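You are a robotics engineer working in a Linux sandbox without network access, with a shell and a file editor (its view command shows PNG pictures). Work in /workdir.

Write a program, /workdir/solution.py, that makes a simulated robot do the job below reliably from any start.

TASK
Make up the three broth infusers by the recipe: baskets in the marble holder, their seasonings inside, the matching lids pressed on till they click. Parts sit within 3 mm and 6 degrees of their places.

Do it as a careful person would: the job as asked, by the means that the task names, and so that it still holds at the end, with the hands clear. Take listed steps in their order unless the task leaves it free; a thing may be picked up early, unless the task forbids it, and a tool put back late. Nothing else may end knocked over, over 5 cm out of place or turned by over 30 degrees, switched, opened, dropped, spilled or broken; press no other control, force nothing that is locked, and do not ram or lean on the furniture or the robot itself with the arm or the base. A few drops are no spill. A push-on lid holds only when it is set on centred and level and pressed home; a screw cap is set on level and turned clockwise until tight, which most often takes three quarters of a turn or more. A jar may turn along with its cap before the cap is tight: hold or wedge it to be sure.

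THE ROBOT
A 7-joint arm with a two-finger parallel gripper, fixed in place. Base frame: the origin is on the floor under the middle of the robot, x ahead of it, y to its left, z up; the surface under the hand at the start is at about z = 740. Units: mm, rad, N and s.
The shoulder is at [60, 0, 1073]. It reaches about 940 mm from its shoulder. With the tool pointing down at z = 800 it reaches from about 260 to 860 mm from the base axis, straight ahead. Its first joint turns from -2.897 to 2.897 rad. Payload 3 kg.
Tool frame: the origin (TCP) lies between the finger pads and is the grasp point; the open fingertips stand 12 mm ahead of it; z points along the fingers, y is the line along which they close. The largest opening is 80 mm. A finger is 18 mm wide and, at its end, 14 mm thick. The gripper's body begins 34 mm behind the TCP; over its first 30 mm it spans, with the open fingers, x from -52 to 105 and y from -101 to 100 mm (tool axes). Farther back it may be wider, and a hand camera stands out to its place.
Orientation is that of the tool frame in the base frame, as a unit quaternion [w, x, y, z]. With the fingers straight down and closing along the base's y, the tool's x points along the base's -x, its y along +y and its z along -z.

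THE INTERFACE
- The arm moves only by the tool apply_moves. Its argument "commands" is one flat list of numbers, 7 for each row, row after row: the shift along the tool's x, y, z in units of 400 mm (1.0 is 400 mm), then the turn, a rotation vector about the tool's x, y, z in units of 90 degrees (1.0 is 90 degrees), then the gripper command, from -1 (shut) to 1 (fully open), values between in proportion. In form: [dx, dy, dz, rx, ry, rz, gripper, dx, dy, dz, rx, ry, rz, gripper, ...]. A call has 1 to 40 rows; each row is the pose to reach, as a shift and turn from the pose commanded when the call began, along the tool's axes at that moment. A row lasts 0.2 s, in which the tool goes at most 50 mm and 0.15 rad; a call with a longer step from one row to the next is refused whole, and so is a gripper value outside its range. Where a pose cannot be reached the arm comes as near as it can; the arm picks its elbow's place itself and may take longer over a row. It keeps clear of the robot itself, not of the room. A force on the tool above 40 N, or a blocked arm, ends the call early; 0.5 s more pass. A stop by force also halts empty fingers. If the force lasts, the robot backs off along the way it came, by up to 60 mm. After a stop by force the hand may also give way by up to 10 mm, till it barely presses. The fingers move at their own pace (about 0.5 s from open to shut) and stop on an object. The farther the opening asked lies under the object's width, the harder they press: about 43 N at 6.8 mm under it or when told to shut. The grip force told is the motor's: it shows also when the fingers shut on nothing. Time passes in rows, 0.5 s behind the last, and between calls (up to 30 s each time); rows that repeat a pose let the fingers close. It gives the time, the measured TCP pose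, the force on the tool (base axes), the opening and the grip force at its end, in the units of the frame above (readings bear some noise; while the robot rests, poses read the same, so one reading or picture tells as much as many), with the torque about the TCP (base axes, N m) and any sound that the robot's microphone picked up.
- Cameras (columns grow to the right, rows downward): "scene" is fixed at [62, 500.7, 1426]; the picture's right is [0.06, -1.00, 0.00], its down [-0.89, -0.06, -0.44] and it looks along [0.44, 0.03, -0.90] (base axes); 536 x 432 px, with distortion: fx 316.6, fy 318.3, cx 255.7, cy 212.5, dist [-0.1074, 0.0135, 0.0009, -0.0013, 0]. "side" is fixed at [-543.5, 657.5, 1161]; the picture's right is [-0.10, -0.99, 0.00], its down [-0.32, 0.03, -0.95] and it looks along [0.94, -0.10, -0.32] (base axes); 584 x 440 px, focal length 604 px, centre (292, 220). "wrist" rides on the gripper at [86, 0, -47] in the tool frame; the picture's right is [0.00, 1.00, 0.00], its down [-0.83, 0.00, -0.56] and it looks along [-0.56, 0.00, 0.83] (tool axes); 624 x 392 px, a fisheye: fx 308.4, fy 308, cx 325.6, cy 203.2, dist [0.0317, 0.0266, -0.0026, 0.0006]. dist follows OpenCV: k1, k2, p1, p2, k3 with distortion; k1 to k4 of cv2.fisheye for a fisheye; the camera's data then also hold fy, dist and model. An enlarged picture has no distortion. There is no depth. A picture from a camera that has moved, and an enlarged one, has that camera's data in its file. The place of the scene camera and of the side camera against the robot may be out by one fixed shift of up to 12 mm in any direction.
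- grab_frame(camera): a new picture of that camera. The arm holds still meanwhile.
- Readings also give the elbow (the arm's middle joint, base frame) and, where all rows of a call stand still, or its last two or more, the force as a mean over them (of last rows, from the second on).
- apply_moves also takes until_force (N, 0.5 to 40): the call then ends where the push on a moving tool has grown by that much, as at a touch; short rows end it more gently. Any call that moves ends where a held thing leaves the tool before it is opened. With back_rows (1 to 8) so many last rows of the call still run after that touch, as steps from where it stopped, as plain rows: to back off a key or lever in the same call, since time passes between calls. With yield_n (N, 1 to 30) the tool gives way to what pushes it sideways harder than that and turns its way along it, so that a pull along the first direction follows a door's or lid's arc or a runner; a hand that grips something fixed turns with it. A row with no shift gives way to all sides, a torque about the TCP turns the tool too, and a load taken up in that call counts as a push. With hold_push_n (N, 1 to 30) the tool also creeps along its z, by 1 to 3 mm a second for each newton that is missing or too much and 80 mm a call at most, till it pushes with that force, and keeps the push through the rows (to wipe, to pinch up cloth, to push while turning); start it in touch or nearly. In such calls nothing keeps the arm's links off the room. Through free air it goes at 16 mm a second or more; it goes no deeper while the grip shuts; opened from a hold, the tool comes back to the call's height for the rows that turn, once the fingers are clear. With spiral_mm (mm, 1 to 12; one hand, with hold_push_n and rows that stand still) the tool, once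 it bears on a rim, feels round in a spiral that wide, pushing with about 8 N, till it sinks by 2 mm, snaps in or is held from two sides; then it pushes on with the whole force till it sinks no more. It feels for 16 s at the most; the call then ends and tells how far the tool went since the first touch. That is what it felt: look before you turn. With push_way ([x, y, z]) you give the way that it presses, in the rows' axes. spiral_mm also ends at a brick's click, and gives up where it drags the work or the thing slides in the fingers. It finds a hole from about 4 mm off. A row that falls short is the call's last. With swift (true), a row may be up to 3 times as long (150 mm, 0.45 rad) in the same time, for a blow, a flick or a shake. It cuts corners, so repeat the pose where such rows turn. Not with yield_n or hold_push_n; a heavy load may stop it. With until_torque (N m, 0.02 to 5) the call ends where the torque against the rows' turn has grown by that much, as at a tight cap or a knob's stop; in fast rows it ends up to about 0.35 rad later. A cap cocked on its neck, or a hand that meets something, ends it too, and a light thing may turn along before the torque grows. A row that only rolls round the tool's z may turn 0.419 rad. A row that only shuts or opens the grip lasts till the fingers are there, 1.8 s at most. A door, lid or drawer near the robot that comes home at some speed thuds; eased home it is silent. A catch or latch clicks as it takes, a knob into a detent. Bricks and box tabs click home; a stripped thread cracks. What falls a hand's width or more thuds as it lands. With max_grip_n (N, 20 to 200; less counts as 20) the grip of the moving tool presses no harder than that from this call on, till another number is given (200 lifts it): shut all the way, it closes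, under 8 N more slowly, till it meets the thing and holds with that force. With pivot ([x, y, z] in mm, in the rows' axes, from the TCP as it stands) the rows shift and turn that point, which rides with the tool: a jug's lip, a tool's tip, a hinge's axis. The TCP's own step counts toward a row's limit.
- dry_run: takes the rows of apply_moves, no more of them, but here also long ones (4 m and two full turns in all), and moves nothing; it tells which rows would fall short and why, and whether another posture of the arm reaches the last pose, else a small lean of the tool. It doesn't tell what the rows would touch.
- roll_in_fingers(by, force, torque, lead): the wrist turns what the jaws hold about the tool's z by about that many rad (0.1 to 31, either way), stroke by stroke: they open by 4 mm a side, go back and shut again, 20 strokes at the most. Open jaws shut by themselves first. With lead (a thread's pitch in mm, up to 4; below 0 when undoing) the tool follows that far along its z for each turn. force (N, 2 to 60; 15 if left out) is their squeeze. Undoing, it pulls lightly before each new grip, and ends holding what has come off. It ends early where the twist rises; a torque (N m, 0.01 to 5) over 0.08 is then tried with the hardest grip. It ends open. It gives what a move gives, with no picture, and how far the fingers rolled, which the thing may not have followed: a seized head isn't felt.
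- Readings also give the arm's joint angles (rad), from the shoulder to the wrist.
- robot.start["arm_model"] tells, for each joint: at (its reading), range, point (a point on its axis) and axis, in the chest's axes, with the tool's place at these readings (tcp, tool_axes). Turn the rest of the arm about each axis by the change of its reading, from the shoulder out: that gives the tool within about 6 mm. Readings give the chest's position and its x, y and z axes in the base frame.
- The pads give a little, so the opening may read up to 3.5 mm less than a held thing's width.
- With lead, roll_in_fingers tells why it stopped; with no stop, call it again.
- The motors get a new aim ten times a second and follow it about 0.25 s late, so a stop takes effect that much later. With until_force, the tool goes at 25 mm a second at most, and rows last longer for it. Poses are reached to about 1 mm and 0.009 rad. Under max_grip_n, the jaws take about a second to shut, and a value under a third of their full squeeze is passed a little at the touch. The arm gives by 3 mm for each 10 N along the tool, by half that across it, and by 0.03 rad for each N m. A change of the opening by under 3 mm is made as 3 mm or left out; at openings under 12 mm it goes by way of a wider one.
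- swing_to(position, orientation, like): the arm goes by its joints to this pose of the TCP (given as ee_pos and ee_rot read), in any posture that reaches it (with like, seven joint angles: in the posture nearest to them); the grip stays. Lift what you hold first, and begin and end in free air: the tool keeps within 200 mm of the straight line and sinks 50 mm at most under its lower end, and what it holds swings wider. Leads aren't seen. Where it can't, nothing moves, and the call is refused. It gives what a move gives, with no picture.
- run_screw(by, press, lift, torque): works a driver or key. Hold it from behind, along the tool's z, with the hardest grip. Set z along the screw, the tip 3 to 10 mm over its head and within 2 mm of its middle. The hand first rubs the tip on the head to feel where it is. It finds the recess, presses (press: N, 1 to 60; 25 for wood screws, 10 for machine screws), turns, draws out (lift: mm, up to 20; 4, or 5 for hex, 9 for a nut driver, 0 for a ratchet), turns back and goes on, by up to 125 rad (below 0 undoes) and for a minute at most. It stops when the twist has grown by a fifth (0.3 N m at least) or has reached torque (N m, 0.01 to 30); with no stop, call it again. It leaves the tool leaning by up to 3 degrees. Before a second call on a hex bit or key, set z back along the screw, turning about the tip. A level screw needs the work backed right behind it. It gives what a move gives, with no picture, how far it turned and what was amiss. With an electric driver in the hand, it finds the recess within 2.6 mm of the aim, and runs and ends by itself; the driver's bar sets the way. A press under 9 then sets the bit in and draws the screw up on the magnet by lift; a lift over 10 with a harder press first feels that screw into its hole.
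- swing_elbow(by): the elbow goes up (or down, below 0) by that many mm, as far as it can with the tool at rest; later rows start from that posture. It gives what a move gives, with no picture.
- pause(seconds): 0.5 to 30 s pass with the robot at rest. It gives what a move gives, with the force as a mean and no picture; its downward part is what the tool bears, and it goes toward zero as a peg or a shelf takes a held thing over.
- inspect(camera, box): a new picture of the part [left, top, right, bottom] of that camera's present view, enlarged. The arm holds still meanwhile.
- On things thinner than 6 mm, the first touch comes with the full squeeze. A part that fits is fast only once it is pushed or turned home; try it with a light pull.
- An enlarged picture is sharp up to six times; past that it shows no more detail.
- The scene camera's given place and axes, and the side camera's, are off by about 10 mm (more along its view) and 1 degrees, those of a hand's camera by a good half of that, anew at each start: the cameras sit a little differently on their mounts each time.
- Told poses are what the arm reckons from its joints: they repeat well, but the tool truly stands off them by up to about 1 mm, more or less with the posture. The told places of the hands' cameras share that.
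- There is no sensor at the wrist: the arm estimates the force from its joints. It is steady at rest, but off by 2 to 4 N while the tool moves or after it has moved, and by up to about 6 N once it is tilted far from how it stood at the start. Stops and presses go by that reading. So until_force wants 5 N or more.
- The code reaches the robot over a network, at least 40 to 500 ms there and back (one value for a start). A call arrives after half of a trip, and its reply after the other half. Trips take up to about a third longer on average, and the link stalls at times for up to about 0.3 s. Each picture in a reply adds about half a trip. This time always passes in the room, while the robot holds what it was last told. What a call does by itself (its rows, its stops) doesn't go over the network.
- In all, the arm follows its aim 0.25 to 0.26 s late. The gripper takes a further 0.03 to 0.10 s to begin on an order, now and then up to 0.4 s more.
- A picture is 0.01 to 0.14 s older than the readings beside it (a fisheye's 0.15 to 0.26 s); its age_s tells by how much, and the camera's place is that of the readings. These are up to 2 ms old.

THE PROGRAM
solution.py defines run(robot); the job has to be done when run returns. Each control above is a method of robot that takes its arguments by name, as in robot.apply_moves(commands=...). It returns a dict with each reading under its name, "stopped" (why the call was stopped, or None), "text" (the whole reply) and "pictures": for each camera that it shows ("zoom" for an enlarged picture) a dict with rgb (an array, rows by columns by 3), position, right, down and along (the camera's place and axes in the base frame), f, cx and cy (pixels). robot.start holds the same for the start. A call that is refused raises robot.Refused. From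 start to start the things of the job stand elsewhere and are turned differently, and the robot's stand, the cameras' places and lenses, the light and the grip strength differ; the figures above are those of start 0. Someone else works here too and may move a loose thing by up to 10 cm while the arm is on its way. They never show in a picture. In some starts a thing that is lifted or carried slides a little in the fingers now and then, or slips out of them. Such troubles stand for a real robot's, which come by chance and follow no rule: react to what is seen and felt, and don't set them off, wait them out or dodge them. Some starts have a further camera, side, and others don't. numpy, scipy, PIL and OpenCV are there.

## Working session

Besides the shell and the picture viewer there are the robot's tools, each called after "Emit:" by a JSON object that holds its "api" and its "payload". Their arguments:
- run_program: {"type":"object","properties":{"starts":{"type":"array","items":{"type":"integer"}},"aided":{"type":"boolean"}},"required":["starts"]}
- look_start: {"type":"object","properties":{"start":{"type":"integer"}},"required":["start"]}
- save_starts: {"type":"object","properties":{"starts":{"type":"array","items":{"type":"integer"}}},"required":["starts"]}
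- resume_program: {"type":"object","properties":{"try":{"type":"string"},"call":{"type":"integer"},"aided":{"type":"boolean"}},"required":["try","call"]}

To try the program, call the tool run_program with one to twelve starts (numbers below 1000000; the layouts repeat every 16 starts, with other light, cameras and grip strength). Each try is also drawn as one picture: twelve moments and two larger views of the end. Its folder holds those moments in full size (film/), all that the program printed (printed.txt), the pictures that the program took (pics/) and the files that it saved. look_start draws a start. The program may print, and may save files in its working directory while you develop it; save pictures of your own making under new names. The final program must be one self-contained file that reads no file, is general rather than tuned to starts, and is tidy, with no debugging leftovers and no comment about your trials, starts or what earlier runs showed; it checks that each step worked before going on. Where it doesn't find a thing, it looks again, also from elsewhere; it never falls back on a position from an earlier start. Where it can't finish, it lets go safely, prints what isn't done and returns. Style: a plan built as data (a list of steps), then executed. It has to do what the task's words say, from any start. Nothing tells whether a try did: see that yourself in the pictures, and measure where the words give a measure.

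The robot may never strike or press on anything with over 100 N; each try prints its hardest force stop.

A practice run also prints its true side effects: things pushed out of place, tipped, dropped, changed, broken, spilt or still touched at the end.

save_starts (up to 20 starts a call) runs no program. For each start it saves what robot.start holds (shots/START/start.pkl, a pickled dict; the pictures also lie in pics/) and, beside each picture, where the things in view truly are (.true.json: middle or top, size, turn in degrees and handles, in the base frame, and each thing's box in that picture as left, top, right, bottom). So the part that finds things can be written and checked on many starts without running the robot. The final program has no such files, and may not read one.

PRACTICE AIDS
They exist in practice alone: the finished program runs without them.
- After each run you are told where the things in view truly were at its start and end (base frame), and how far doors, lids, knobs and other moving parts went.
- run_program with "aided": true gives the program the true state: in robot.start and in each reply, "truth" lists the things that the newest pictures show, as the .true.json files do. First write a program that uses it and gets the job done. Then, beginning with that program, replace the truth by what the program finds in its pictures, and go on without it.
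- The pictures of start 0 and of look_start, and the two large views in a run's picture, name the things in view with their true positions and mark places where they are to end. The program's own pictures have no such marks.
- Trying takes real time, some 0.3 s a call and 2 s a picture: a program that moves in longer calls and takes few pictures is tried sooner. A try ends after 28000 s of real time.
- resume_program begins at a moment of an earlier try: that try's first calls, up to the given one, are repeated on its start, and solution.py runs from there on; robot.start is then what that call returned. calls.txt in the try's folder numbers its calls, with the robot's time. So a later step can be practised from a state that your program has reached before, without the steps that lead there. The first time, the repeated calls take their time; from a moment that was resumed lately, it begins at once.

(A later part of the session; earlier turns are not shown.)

```bash
cd /workdir && cat src/50_parts.py src/60_seasonings.py src/30_view.py
```

```text
# ---------------------------------------------------------------- baskets and lids

def wall_outline(view, colour, top, axes, outward, radius, depth, side):
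    """The silhouette of a round wall in the given directions from its axis."""
    edge = top + radius * outward
    facing = side * ((view.at - edge) * outward).sum(1) > 0
    return Outline(edge - depth * np.outer(facing, axes[:, 2]), side * outward, np.cross(axes[:, 2], outward), colour)


def rim_outlines(view, kind, colour, top, axes):
    """The silhouette of a basket's band or a lid's disc, given the middle of its top and its axes."""
    return [wall_outline(view, colour, top, axes, circle(60) @ axes.T, *wall) for wall in RIMS[kind]]


def search_reaches(view, place, play):
    pixel = np.linalg.norm(place - view.at) / view.lens[0, 0]
    return [max(3.0, reach / pixel) for reach in (play, play / 2, play / 4, 1.0)]


def fit_rim(view, kind, colour, top, play):
    """The middle of an upright rim's top, from a guess that is off by up to play, and the share of it that is seen."""
    return fit(view, lambda top: rim_outlines(view, kind, colour, top, np.eye(3)),
               top, np.array([2 * play, 2 * play, 6.0]), search_reaches(view, top, play))


def fit_held(view, kind, colour, top, pose):
    """Like fit_rim for a part that may have slid and swung between the pads. Also gives its swing, a rotation vector."""
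    across, hinge, along = pose.axes.T
    pivot = top + up(KNOB_HEIGHT - 2 if kind == "lid" else -RIMS["basket"][0][1] / 2)

    def placed(values):
        axes = rotation(values[3] * hinge)
        return pivot + values[:3] @ [across, hinge, along] + axes @ (top - pivot), axes

    def model(values):
        place, axes = placed(values)
        if kind == "basket":
            return rim_outlines(view, kind, colour, place, axes)
        near = wall_outline(view, colour, place, axes, arc(pose.yaw + np.pi, 1.8, 40) @ axes.T, *RIMS[kind][0])
        far = [wall_outline(view, colour, place + rise * axes[:, 2], axes, arc(pose.yaw, 6 / radius, 12) @ axes.T, radius, 0, 1)
               for radius, rise in ((RIMS[kind][0][0], 0.0), (KNOB_WIDTH / 2, KNOB_HEIGHT))]
        return [near, max(far, key=lambda outline: view.project(outline.points)[:, 1].mean())]

    values, share = fit(view, model, np.zeros(4), np.array([4.0, 1.0, 4.0, 0.3]), search_reaches(view, top, 10.0))
    return placed(values)[0], values[3] * hinge, share


def spot_rims(view, kind, colour, middle, reach):
    """Likely places of a rim of that kind and colour, at the height of the middle, the best first."""
    places, colours = view.plan(middle - up(RIMS[kind][0][1] / 2), reach + 42, 1.5)
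    coloured = np.clip(np.nan_to_num(tint(colours, colour)), 0, 0.8).astype(np.float32)
    radius = np.hypot(*np.mgrid[-42:42.1:1.5, -42:42.1:1.5])
    zones = {"basket": ((25, 30, 1), (0, 16, -1), (36, 42, -0.5)), "lid": ((0, 16, 0.5), (16, 28, 0.5), (33, 40, -1))}
    kernel = sum(weight * zone / zone.sum() for low, high, weight in zones[kind]
                 for zone in [(low <= radius) & (radius <= high)])
    score = cv2.filter2D(coloured, -1, kernel, borderType=cv2.BORDER_CONSTANT)
    peaks = (score == cv2.dilate(score, np.ones((21, 21)))) & (score > {"basket": 0.15, "lid": 0.45}[kind])
    return [np.r_[place[:2], middle[2]] for place in places[peaks][np.argsort(-score[peaks])[:4]]]


# ---------------------------------------------------------------- seasonings

def surface(kind):
    """Points on a seasoning, about its middle."""
    shape, size, _ = SEASONINGS[kind]
    points = np.array([[*(np.cos(rise) * way[:2]), np.sin(rise)]
                       for rise in np.linspace(-1.5, 1.5, 12) for way in circle(24) @ rotation(up(0.01))])
    for axes in ROUND_ABOUT[shape]:
        points[:, axes] /= np.linalg.norm(points[:, axes], axis=1, keepdims=True)
    return points * size / 2


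def spot_seasonings(view, white, middle, reach):
    """(kind, place at the height of the middle) of all patches with a seasoning's shade and size."""
    places, colours = view.plan(middle, reach + 20, 1.0)
    names = classify(cv2.GaussianBlur(colours, (0, 0), 0.8), white)
    radius = np.hypot(*np.mgrid[-20:21, -20:21])
    core, ring = radius <= 7.5, (radius >= 15) & (radius <= 20)
    found = []
    for kind in SEASONINGS:
        score = cv2.filter2D((names == kind).astype(np.float32), -1, core / core.sum() - 1.5 * ring / ring.sum())
        found += [(kind, places[blob].mean(0)) for blob in blobs(score > 0.55, 3, 400)]
    return found


def silhouette(names, kind):
    """The cells (of 0.5 mm) that the seasoning in the middle covers, or None."""
    around, counts = np.unique(np.r_[names[0], names[-1], names[:, 0], names[:, -1]], return_counts=True)
    mask = ~np.isin(names, [*GROUNDS, *PALE, *around[counts > 60]]) | np.isin(names, PALE if kind in PALE else kind)
    if kind not in PALE:
        mask = cv2.morphologyEx(mask.astype(np.uint8), cv2.MORPH_CLOSE, disc(4))
    mask = cv2.morphologyEx(mask.astype(np.uint8), cv2.MORPH_OPEN, disc(14 if kind in PALE else 6))
    return next((blob for blob in blobs(mask, 600, 3200) if blob[38:59, 38:59].mean() > 0.5), None)


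def lettering(colours, white, blob):
    """The depth of the darkest stroke in a patch: it tells a label from a pale seasoning."""
    light = np.where(blob, cv2.GaussianBlur(np.nan_to_num(shades(colours, white)[..., 2]), (0, 0), 1.0), -3.0)
    return cv2.morphologyEx(light, cv2.MORPH_BLACKHAT, disc(12))[cv2.erode(blob.astype(np.uint8), disc(5)) > 0].max()


def fit_seasoning(view, white, kind, guess):
    """The middle and the heading that explain a seasoning's silhouette near the guess, and the misfit; or None."""
    places, colours = view.plan(guess, 24, 0.5)
    names = classify(cv2.GaussianBlur(colours, (0, 0), 1.0), white)
    blob = silhouette(names, kind)
    if blob is None or np.isnan(colours[cv2.dilate(blob.astype(np.uint8), disc(2)) > 0]).any():
        return None
    ways, sight = circle(24)[:, :2], guess - view.at
    extents = ((places[blob] - guess)[:, :2] @ ways.T).max(0)
    basis, points, fits = np.c_[ways, np.ones(len(ways))], surface(kind), []
    for heading in np.radians(np.arange(0, 180, 3)):
        turned = points @ rotation(up(heading)).T
        shadow = turned[:, :2] - np.outer(turned[:, 2], sight[:2] / sight[2])
        values, squares = np.linalg.lstsq(basis, extents - (shadow @ ways.T).max(0), rcond=None)[:2]
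        fits.append((np.sqrt(squares[0] / len(ways)), heading, *values))
    misfit, heading, dx, dy, growth = min(fits)
    misfit += abs(growth) / 2 + (12 * lettering(colours, white, blob) if kind in PALE else 3 * (names[blob] != kind).mean())
    return (guess + [dx, dy, 0], heading, misfit) if misfit < (3.0 if kind in PALE else 4.0) else None


def inside(view, white, top):
    """The shades, in cells of 1 mm, of what lies in the basket with that top."""
    middle = np.array([*top[:2], WELL_FLOOR + 14])
    places, colours = view.plan(middle, 45, 1.0)
    seen = shades(cv2.GaussianBlur(colours, (0, 0), 1.2), white)
    around = apart(places, middle) > 38
    return np.where(apart(places, middle)[..., None] < 25, seen - np.nanmedian(seen[around], 0), 0)


def changed_area(before, now):
    changed = (np.abs(now - before) > [0.15, 0.15, 0.2]).any(-1)
    return cv2.morphologyEx(changed.astype(np.uint8), cv2.MORPH_OPEN, disc(2)).sum()


# ---------------------------------------------------------------- pictures

class View:
    """A picture of the hand camera. mount corrects the told camera pose (mm, then 1/300 rad)."""

    def __init__(self, picture, mount):
        self.picture = picture
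        self.rgb = picture["rgb"].astype(np.float32)
        self.lens = np.array([[picture["f"], 0, picture["cx"]], [0, picture["fy"], picture["cy"]], [0, 0, 1]])
        left, _, right = np.linalg.svd(np.stack([picture["right"], picture["down"], picture["along"]], 1))
        self.told_axes, self.told_at = left @ right, np.array(picture["position"], float)
        self.correct(mount)

    def correct(self, mount):
        self.axes = self.told_axes @ rotation(mount[3:] / 300)
        self.at = self.told_at + self.told_axes @ mount[:3]

    def project(self, points):
        seen = (points - self.at) @ self.axes
        off = np.hypot(seen[..., 0], seen[..., 1]) + 1e-9
        angle = np.minimum(np.arctan2(off, seen[..., 2]), 1.5)
        scale = angle * np.polyval([*self.picture["dist"][::-1], 1], angle ** 2) / off
        return seen[..., :2] * scale[..., None] * self.lens.diagonal()[:2] + self.lens[:2, 2]

    def rays(self, pixels):
        flat = cv2.fisheye.undistortPoints(np.array(pixels, float)[:, None], self.lens, np.array(self.picture["dist"]))
        rays = np.c_[flat[:, 0], np.ones(len(flat))] @ self.axes.T
        return rays / np.linalg.norm(rays, axis=1, keepdims=True)

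    def level(self, point, z):
        """Where the line of sight through the point has the height z."""
        return self.at + (point - self.at) * (z - self.at[2]) / (point[..., 2:] - self.at[2])

    def hide(self, points):
        """Blanks out the part of the picture that the points span."""
        hull = cv2.convexHull(np.round(self.project(points)).astype(np.int32))
        mask = cv2.fillConvexPoly(np.zeros(self.rgb.shape[:2], np.uint8), hull, 1)
        self.rgb[cv2.dilate(mask, disc(3)) > 0] = np.nan

    def sample(self, pixels):
        """Colours at a 2-d array of pixels; NaN where there is no picture."""
        pixels = np.clip(pixels, -1e4, 1e4).astype(np.float32)
        return cv2.remap(self.rgb, pixels[..., 0], pixels[..., 1], cv2.INTER_LINEAR, borderValue=(np.nan,) * 3)

    def colours(self, places):
        return self.sample(self.project(places))

    def plan(self, middle, reach, cell):
        """The picture laid out on a level square round the middle: the cells' places and colours."""
        places = Frame(middle).grid((reach, reach), cell)
        return places, self.colours(places)


def tint(rgb, colour):
    """About 1 on plastic of that colour, in light or shade, and 0 or less elsewhere."""
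    r, g, b = np.moveaxis(rgb, -1, 0)
    if colour == "red":
        lead = 2.2 * (r - g - np.abs(g - b))
    elif colour == "yellow":
        lead = 3.2 * (np.minimum(0.85 * r, 1.15 * g) - b)
    else:
        lead = 4.0 * (g - 1.15 * np.maximum(r, 0.8 * b))
    return lead / (r + g + b + 20)


def shades(colours, white):
    logs = np.log((colours + 4) / (white + 4))
    return np.stack([logs[..., 0] - logs[..., 1], logs[..., 2] - logs[..., 1], logs.mean(-1)], -1)


def classify(colours, white):
    """For each cell the name of the seasoning or ground with the nearest shade; "" for none."""
    known = {**{kind: shade for kind, (_, _, shade) in SEASONINGS.items()}, **GROUNDS}
    seen = shades(colours, white)
    spreads = [[*[0.05 + 0.2 * np.hypot(*shade[:2])] * 2, 0.45] for shade in known.values()]
    misses = np.stack([(((seen - shade) / spread) ** 2).sum(-1) for shade, spread in zip(known.values(), spreads)])
    return np.where(misses.min(0) < 9, np.array(list(known))[np.nan_to_num(misses).argmin(0)], "")


def disc(radius):
    size = 2 * int(round(radius)) + 1
    return cv2.getStructuringElement(cv2.MORPH_ELLIPSE, (size, size))


def blobs(mask, least, most):
    """Masks of the connected patches whose number of cells lies between the two limits."""
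    count, labels, stats, _ = cv2.connectedComponentsWithStats(mask.astype(np.uint8))
    return [labels == k for k in range(1, count) if least <= stats[k, cv2.CC_STAT_AREA] <= most]
```

```bash
cd /workdir && cat src/10_geometry.py src/40_fit.py; cat dv.py ed.py lg.sh t43.py t46.py
```

```text
# ---------------------------------------------------------------- geometry

def unit(angle):
    return np.array([np.cos(angle), np.sin(angle)])


def wrap(angle):
    return (angle + np.pi) % (2 * np.pi) - np.pi


def azimuth(point):
    return np.arctan2(point[1] - SHOULDER[1], point[0] - SHOULDER[0])


def apart(first, second):
    """The level distance between two places."""
    return np.linalg.norm((first - second)[..., :2], axis=-1)


def rotation(vector):
    return cv2.Rodrigues(np.asarray(vector, float))[0]


def up(height):
    return np.array([0.0, 0.0, height])


def arc(middle, half, count):
    angles = middle + half * np.linspace(-1, 1, count)
    return np.stack([np.cos(angles), np.sin(angles), 0 * angles], 1)


def circle(count):
    return arc(np.pi, np.pi, count + 1)[:-1]


def box_points(ranges, spacing):
    """Points on the faces of a box."""
    sides = [np.linspace(low, high, int(np.ceil((high - low) / spacing)) + 1) for low, high in ranges]
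    points = np.stack(np.meshgrid(*sides), -1).reshape(-1, 3)
    return points[(points[:, :, None] == np.array(ranges)).any((1, 2))]


@dataclass
class Frame:
    """An upright frame: u runs to the right, v to the back, as seen from the robot."""
    origin: np.ndarray
    angle: float = 0.0

    def world(self, local):
        return np.asarray(local, float) @ rotation(up(self.angle)).T + self.origin

    def local(self, world):
        return (np.asarray(world, float) - self.origin) @ rotation(up(self.angle))

    def grid(self, half, cell):
        """The middles of square cells on the frame's level plane."""
        u, v = np.meshgrid(np.arange(-half[0], half[0] + 0.01, cell), np.arange(-half[1], half[1] + 0.01, cell))
        return self.world(np.stack([u, v, 0 * u], -1))


@dataclass
class Slab:
    """A rectangle on the level plane of a frame."""
    frame: Frame
    u: tuple
    v: tuple

    def covers(self, points, margin=0.0):
        u, v, _ = np.moveaxis(self.frame.local(points), -1, 0)
        return (self.u[0] - margin < u) & (u < self.u[1] + margin) & (self.v[0] - margin < v) & (v < self.v[1] + margin)


@dataclass
class Pose:
    """A tool pose. yaw is the heading from the camera to the fingers and is not wrapped;
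    lean is the level direction in which the fingers point, with the angle as its length."""
    at: np.ndarray
    yaw: float
    lean: np.ndarray = field(default_factory=lambda: np.zeros(2))

    @classmethod
    def of(cls, at, axes, near_yaw):
        level = axes[:2, 2]
        lean = level / max(np.linalg.norm(level), 1e-9) * np.arccos(np.clip(-axes[2, 2], -1, 1))
        upright = rotation([lean[1], -lean[0], 0]).T @ axes
        yaw = np.arctan2(-upright[1, 0], -upright[0, 0])
        return cls(np.array(at, float), near_yaw + wrap(yaw - near_yaw), lean)

    @classmethod
    def putting(cls, point, place, yaw, lean):
        """The pose that has a point of the tool frame at the place."""
        return cls(place - cls(np.zeros(3), yaw, lean).world(point), yaw, lean)

    @property
    def axes(self):
        return rotation([self.lean[1], -self.lean[0], 0]) @ rotation(up(self.yaw)) @ np.diag([-1.0, 1.0, -1.0])

    @property
    def tilt(self):
        """The lean away from the camera's side."""
        return self.lean @ unit(self.yaw)

    def world(self, local):
        return local @ self.axes.T + self.at

    def local(self, world):
        return (world - self.at) @ self.axes

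    def shifted(self, by):
        return Pose(self.at + by, self.yaw, self.lean)

    def raised_to(self, z):
        return self.shifted(up(z - self.at[2]))

    def towards(self, other, share):
        return Pose(self.at + share * (other.at - self.at), self.yaw + share * (other.yaw - self.yaw),
                    self.lean + share * (other.lean - self.lean))

    def turn_to(self, other):
        return abs(other.yaw - self.yaw) + np.linalg.norm(other.lean - self.lean)

    def line_to(self, other, step, turn=0.14):
        count = int(np.ceil(max(np.linalg.norm(other.at - self.at) / step, self.turn_to(other) / turn, 1)))
        return [self.towards(other, (k + 1) / count) for k in range(count)]

    def posture(self):
        """With the elbow up: the wrist's distance from the shoulder, its bend and the last joint's roll."""
        axes = self.axes
        finger = axes[:, 2]
        forearm = hub = self.at - WRIST_BACK * finger - SHOULDER
        for _ in range(4):
            aside = forearm - (forearm @ finger) * finger
            wrist = hub - WRIST_ASIDE * aside / np.linalg.norm(aside)
            stretch = np.linalg.norm(wrist)
            cosine = min(1.0, (stretch ** 2 + FOREARM ** 2 - UPPER_ARM ** 2) / (2 * stretch * FOREARM))
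            rise = np.arcsin(wrist[2] / stretch) - np.arccos(cosine) - FOREARM_KINK
            forearm = np.r_[np.cos(rise) * unit(np.arctan2(wrist[1], wrist[0])), np.sin(rise)]
        x, y, z = forearm @ axes
        upright_roll = self.yaw - azimuth(self.at)
        return stretch, np.arccos(z), upright_roll + wrap(np.arctan2(-y, -x) - upright_roll)

    def reachable(self):
        stretch, bend, roll = self.posture()
        return (STRETCH[0] < stretch < STRETCH[1] and bend > LEAST_BEND and ROLL[0] < roll < ROLL[1]
                and abs(roll - self.yaw + azimuth(self.at)) < 0.9)


def yaws(place, period, through=0.0):
    """The headings that the wrist may take at a place and that differ from the given one by whole periods."""
    low, high = (np.array(HEADINGS) + azimuth(place) - through) / period
    return through + period * np.arange(np.ceil(low), high)


# ---------------------------------------------------------------- fitting outlines

@dataclass
class Outline:
    """Points on the edge of a coloured patch, with the directions out of the patch and along its edge."""
    points: np.ndarray
    outward: np.ndarray
    along: np.ndarray
    colour: str


@dataclass
class Trace:
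    """Where an outline lies in a picture: edge pixels, their normals, which of them were seen and how many could be."""
    view: View
    pixels: np.ndarray
    normals: np.ndarray
    seen: np.ndarray
    in_view: int

    @classmethod
    def near(cls, view, outline, reach):
        pixels = view.project(outline.points)
        normals = (view.project(outline.points + 0.1 * outline.along) - pixels)[:, ::-1] * [1, -1]
        side = np.sign(((view.project(outline.points + 0.1 * outline.outward) - pixels) * normals).sum(1))
        normals *= (side / (np.linalg.norm(normals, axis=1) + 1e-9))[:, None]
        steps = np.arange(-reach - 2, reach + 2.01, 0.5)
        profile = tint(view.sample(pixels[:, None] + normals[:, None] * steps[:, None]), outline.colour)
        fading, fall = (np.nan_to_num(-gaussian_filter1d(np.clip(profile, 0, most), 2.0, axis=1, order=1, mode="nearest"))
                        for most in (0.45, 1.6))
        inside = steps[fading.argmax(1), None] - steps
        peak = np.clip((fall * (np.abs(inside - 1) <= 1.5)).argmax(1), 1, len(steps) - 2)
        before, at, after = (fall[np.arange(len(peak)), peak + k] for k in (-1, 0, 1))
        offset = steps[peak] + 0.25 * np.clip((before - after) / (before - 2 * at + after - 1e-9), -2, 2)
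        return cls(view, pixels + normals * offset[:, None], normals, fading.max(1) > 0.03, np.isfinite(profile).all(1).sum())

    def misses(self, outline):
        """How many pixels the outline lies outside the edge."""
        return ((self.view.project(outline.points) - self.pixels) * self.normals).sum(1)[self.seen]


def softened(misses):
    """Misses for a least squares fit in which those well over 1 count little."""
    return np.sign(misses) * np.sqrt(np.log1p(misses ** 2))


def fit(view, model, guess, play, reaches):
    """Fits model(values) -> outlines to a picture, searching ever nearer (in pixels). play is how far each
    guess may be off. Returns the values and the share of the outline in view that lies on an edge."""
    def misses(trial):
        return np.concatenate([trace.misses(outline) for trace, outline in zip(traces, model(guess + trial * play))])

    change = np.zeros(len(guess))
    for reach in reaches:
        traces = [Trace.near(view, outline, reach) for outline in model(guess + change * play)]
        if sum(trace.seen.sum() for trace in traces) < 12:
            return guess, 0.0
        change = least_squares(lambda trial: np.r_[softened(misses(trial) / max(1.0, reach / 4)), 2 * trial],
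                               change, max_nfev=25).x
    possible = sum(max(trace.in_view, 0.6 * len(trace.seen)) for trace in traces)
    return guess + change * play, min(1.0, (np.abs(misses(change)) < 2.0).sum() / possible)


import glob,json,pickle
for f in sorted(glob.glob('/workdir/src/*.py')): exec(compile(open(f).read(),f,'exec'))
from mz import mont
np.set_printoptions(precision=2,suppress=True,linewidth=170)
def loadpic(f):
    p=json.load(open(f[:-4]+'.json')); p={k:(np.array(v) if isinstance(v,list) else v) for k,v in p.items()}; p['rgb']=cv2.imread(f)[...,::-1].copy(); return p
def u8(c,g=1.0): return np.clip(np.nan_to_num(c)*g,0,255).astype('u1')[...,::-1].copy()
def truth(s): return json.load(open(f'/workdir/shots/{s%16}/pics/000_scene.true.json'))['things']
def loadrun(d):
    L=pickle.load(open(f'/workdir/runs/{d}/log.pkl','rb'))
    for e in L['shots']: e['pic']['rgb']=cv2.imdecode(e['pic']['rgb'],1)
    return L
def shotview(L,k,hide=True):
    e=L['shots'][k]; v=View(e['pic'],e['mount']); pose=Pose(*e['pose'])
    if hide and e['mount'].any():
        for p in finger_points(e['opening'],10.0): v.hide(pose.world(p))
    return v,pose,e
def mkroom(L):
    S=lambda t: t and Slab(Frame(t[0],t[1]),t[2],t[3])
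    r=Room(S(L['holder']).frame); r.card=S(L['card']); r.board=S(L['board']); r.clutter=cKDTree(L['clutter']); return r
def dots(im,px,col,z=2):
    for p in px: cv2.circle(im,(int(round((p[0]+.5)*z)),int(round((p[1]+.5)*z))),1,col,-1)
def big(v,z=2,g=1.3,raw=True): return cv2.resize(u8(v.picture['rgb'].astype('f4') if raw else v.rgb,g),None,fx=z,fy=z,interpolation=cv2.INTER_CUBIC)
def old_board_views():
    cal=pickle.load(open('/workdir/cal6.pkl','rb'))
    for s in (2,3,4,6,9,10):
        L={e['tag']:e for e in pickle.load(open(f'/workdir/runs/006_start{s}/log.pkl','rb'))}; m,o,a=cal[s]; H=Frame(o,a)
        V={t:View(e['pic'],m) for t,e in L.items() if 'dist' in e['pic']}
        for t,v in V.items():
            for P in finger_points(80): v.hide(Pose(*L[t]['aim']).world(P))
        w=np.median([np.nanmedian(V[t+'f'].colours(H.world([[[u,v,0] for u in (-132,-46,46,132) for v in range(-28,40,4)]])),(0,1)) for t in ('c0','c1','c2','c3','c4','c5')],0)
        for tag in ('bd','bn'): yield s,tag,V[tag],w,H
def garlic(s): return np.array([t['centre'] for t in truth(s) if 'clove' in t['name']][0])
def sub(p,a,b):
    s=open('src/'+p).read(); assert s.count(a)>=1,(p,a); open('src/'+p,'w').write(s.replace(a,b))
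def between(p,a,b,new):
    s=open('src/'+p).read(); i=s.index(a); j=s.index(b,i+1) if b else len(s); open('src/'+p,'w').write(s[:i]+new+s[j:])
#!/bin/sh
# lg.sh RUN 'from' 'to' : condensed log
sed -n "/$2/,/$3/p" runs/$1/log.txt | sed -e 's/\] \[[-0-9. ]*\]\( stopped.*\| heard.*\|\)$/]\1/' -e "s/{'until_force': \([0-9]*\).0}/uf\1/" -e "s/{'max_grip_n': \([0-9]*\).0}/mg\1/" -e 's/ {} / /' -e 's/  */ /g' -e 's/; the commanded.*//' | cut -c1-150 | head -${4:-40}
from dv import *
import sys
run=sys.argv[1]; L=loadrun(run); r=mkroom(L); S=int(run.split('start')[1])
c=Cook.__new__(Cook); c.room=r; c.wanted=[(s.kind, s.colour if s.kind in RIMS else "") for s in PLAN]
T=truth(S)
def near(p):
    t=min(T,key=lambda t:apart(np.array(t['centre']),p)); return t['name'],round(apart(np.array(t['centre']),p),1),t['yaw']
for k in map(int,sys.argv[2:]):
    v,pose,e=shotview(L,k); c.white=e['white']
    mid=v.at+v.axes[:,2]*(740-v.at[2])/v.axes[2,2]
    print('shot',k,e['step'],mid.round())
    for t in c.sightings(v,mid,260): print('   ',t.name,t.at.round(1),round(np.degrees(t.heading)),round(t.misfit,2),near(t.at))
from dv import *
import sys
ims=[]
for a in sys.argv[1:]:
    run,k=a.split(':'); L=loadrun(run); im=u8(L['shots'][int(k)]['pic']['rgb'].astype('f4'),1.3); cv2.putText(im,a,(5,20),0,.6,(0,255,255),2); ims.append(im)
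mont(ims,'v/a.png',2 if len(ims)<7 else 3,624 if len(ims)<7 else 500,392 if len(ims)<7 else 314)
```

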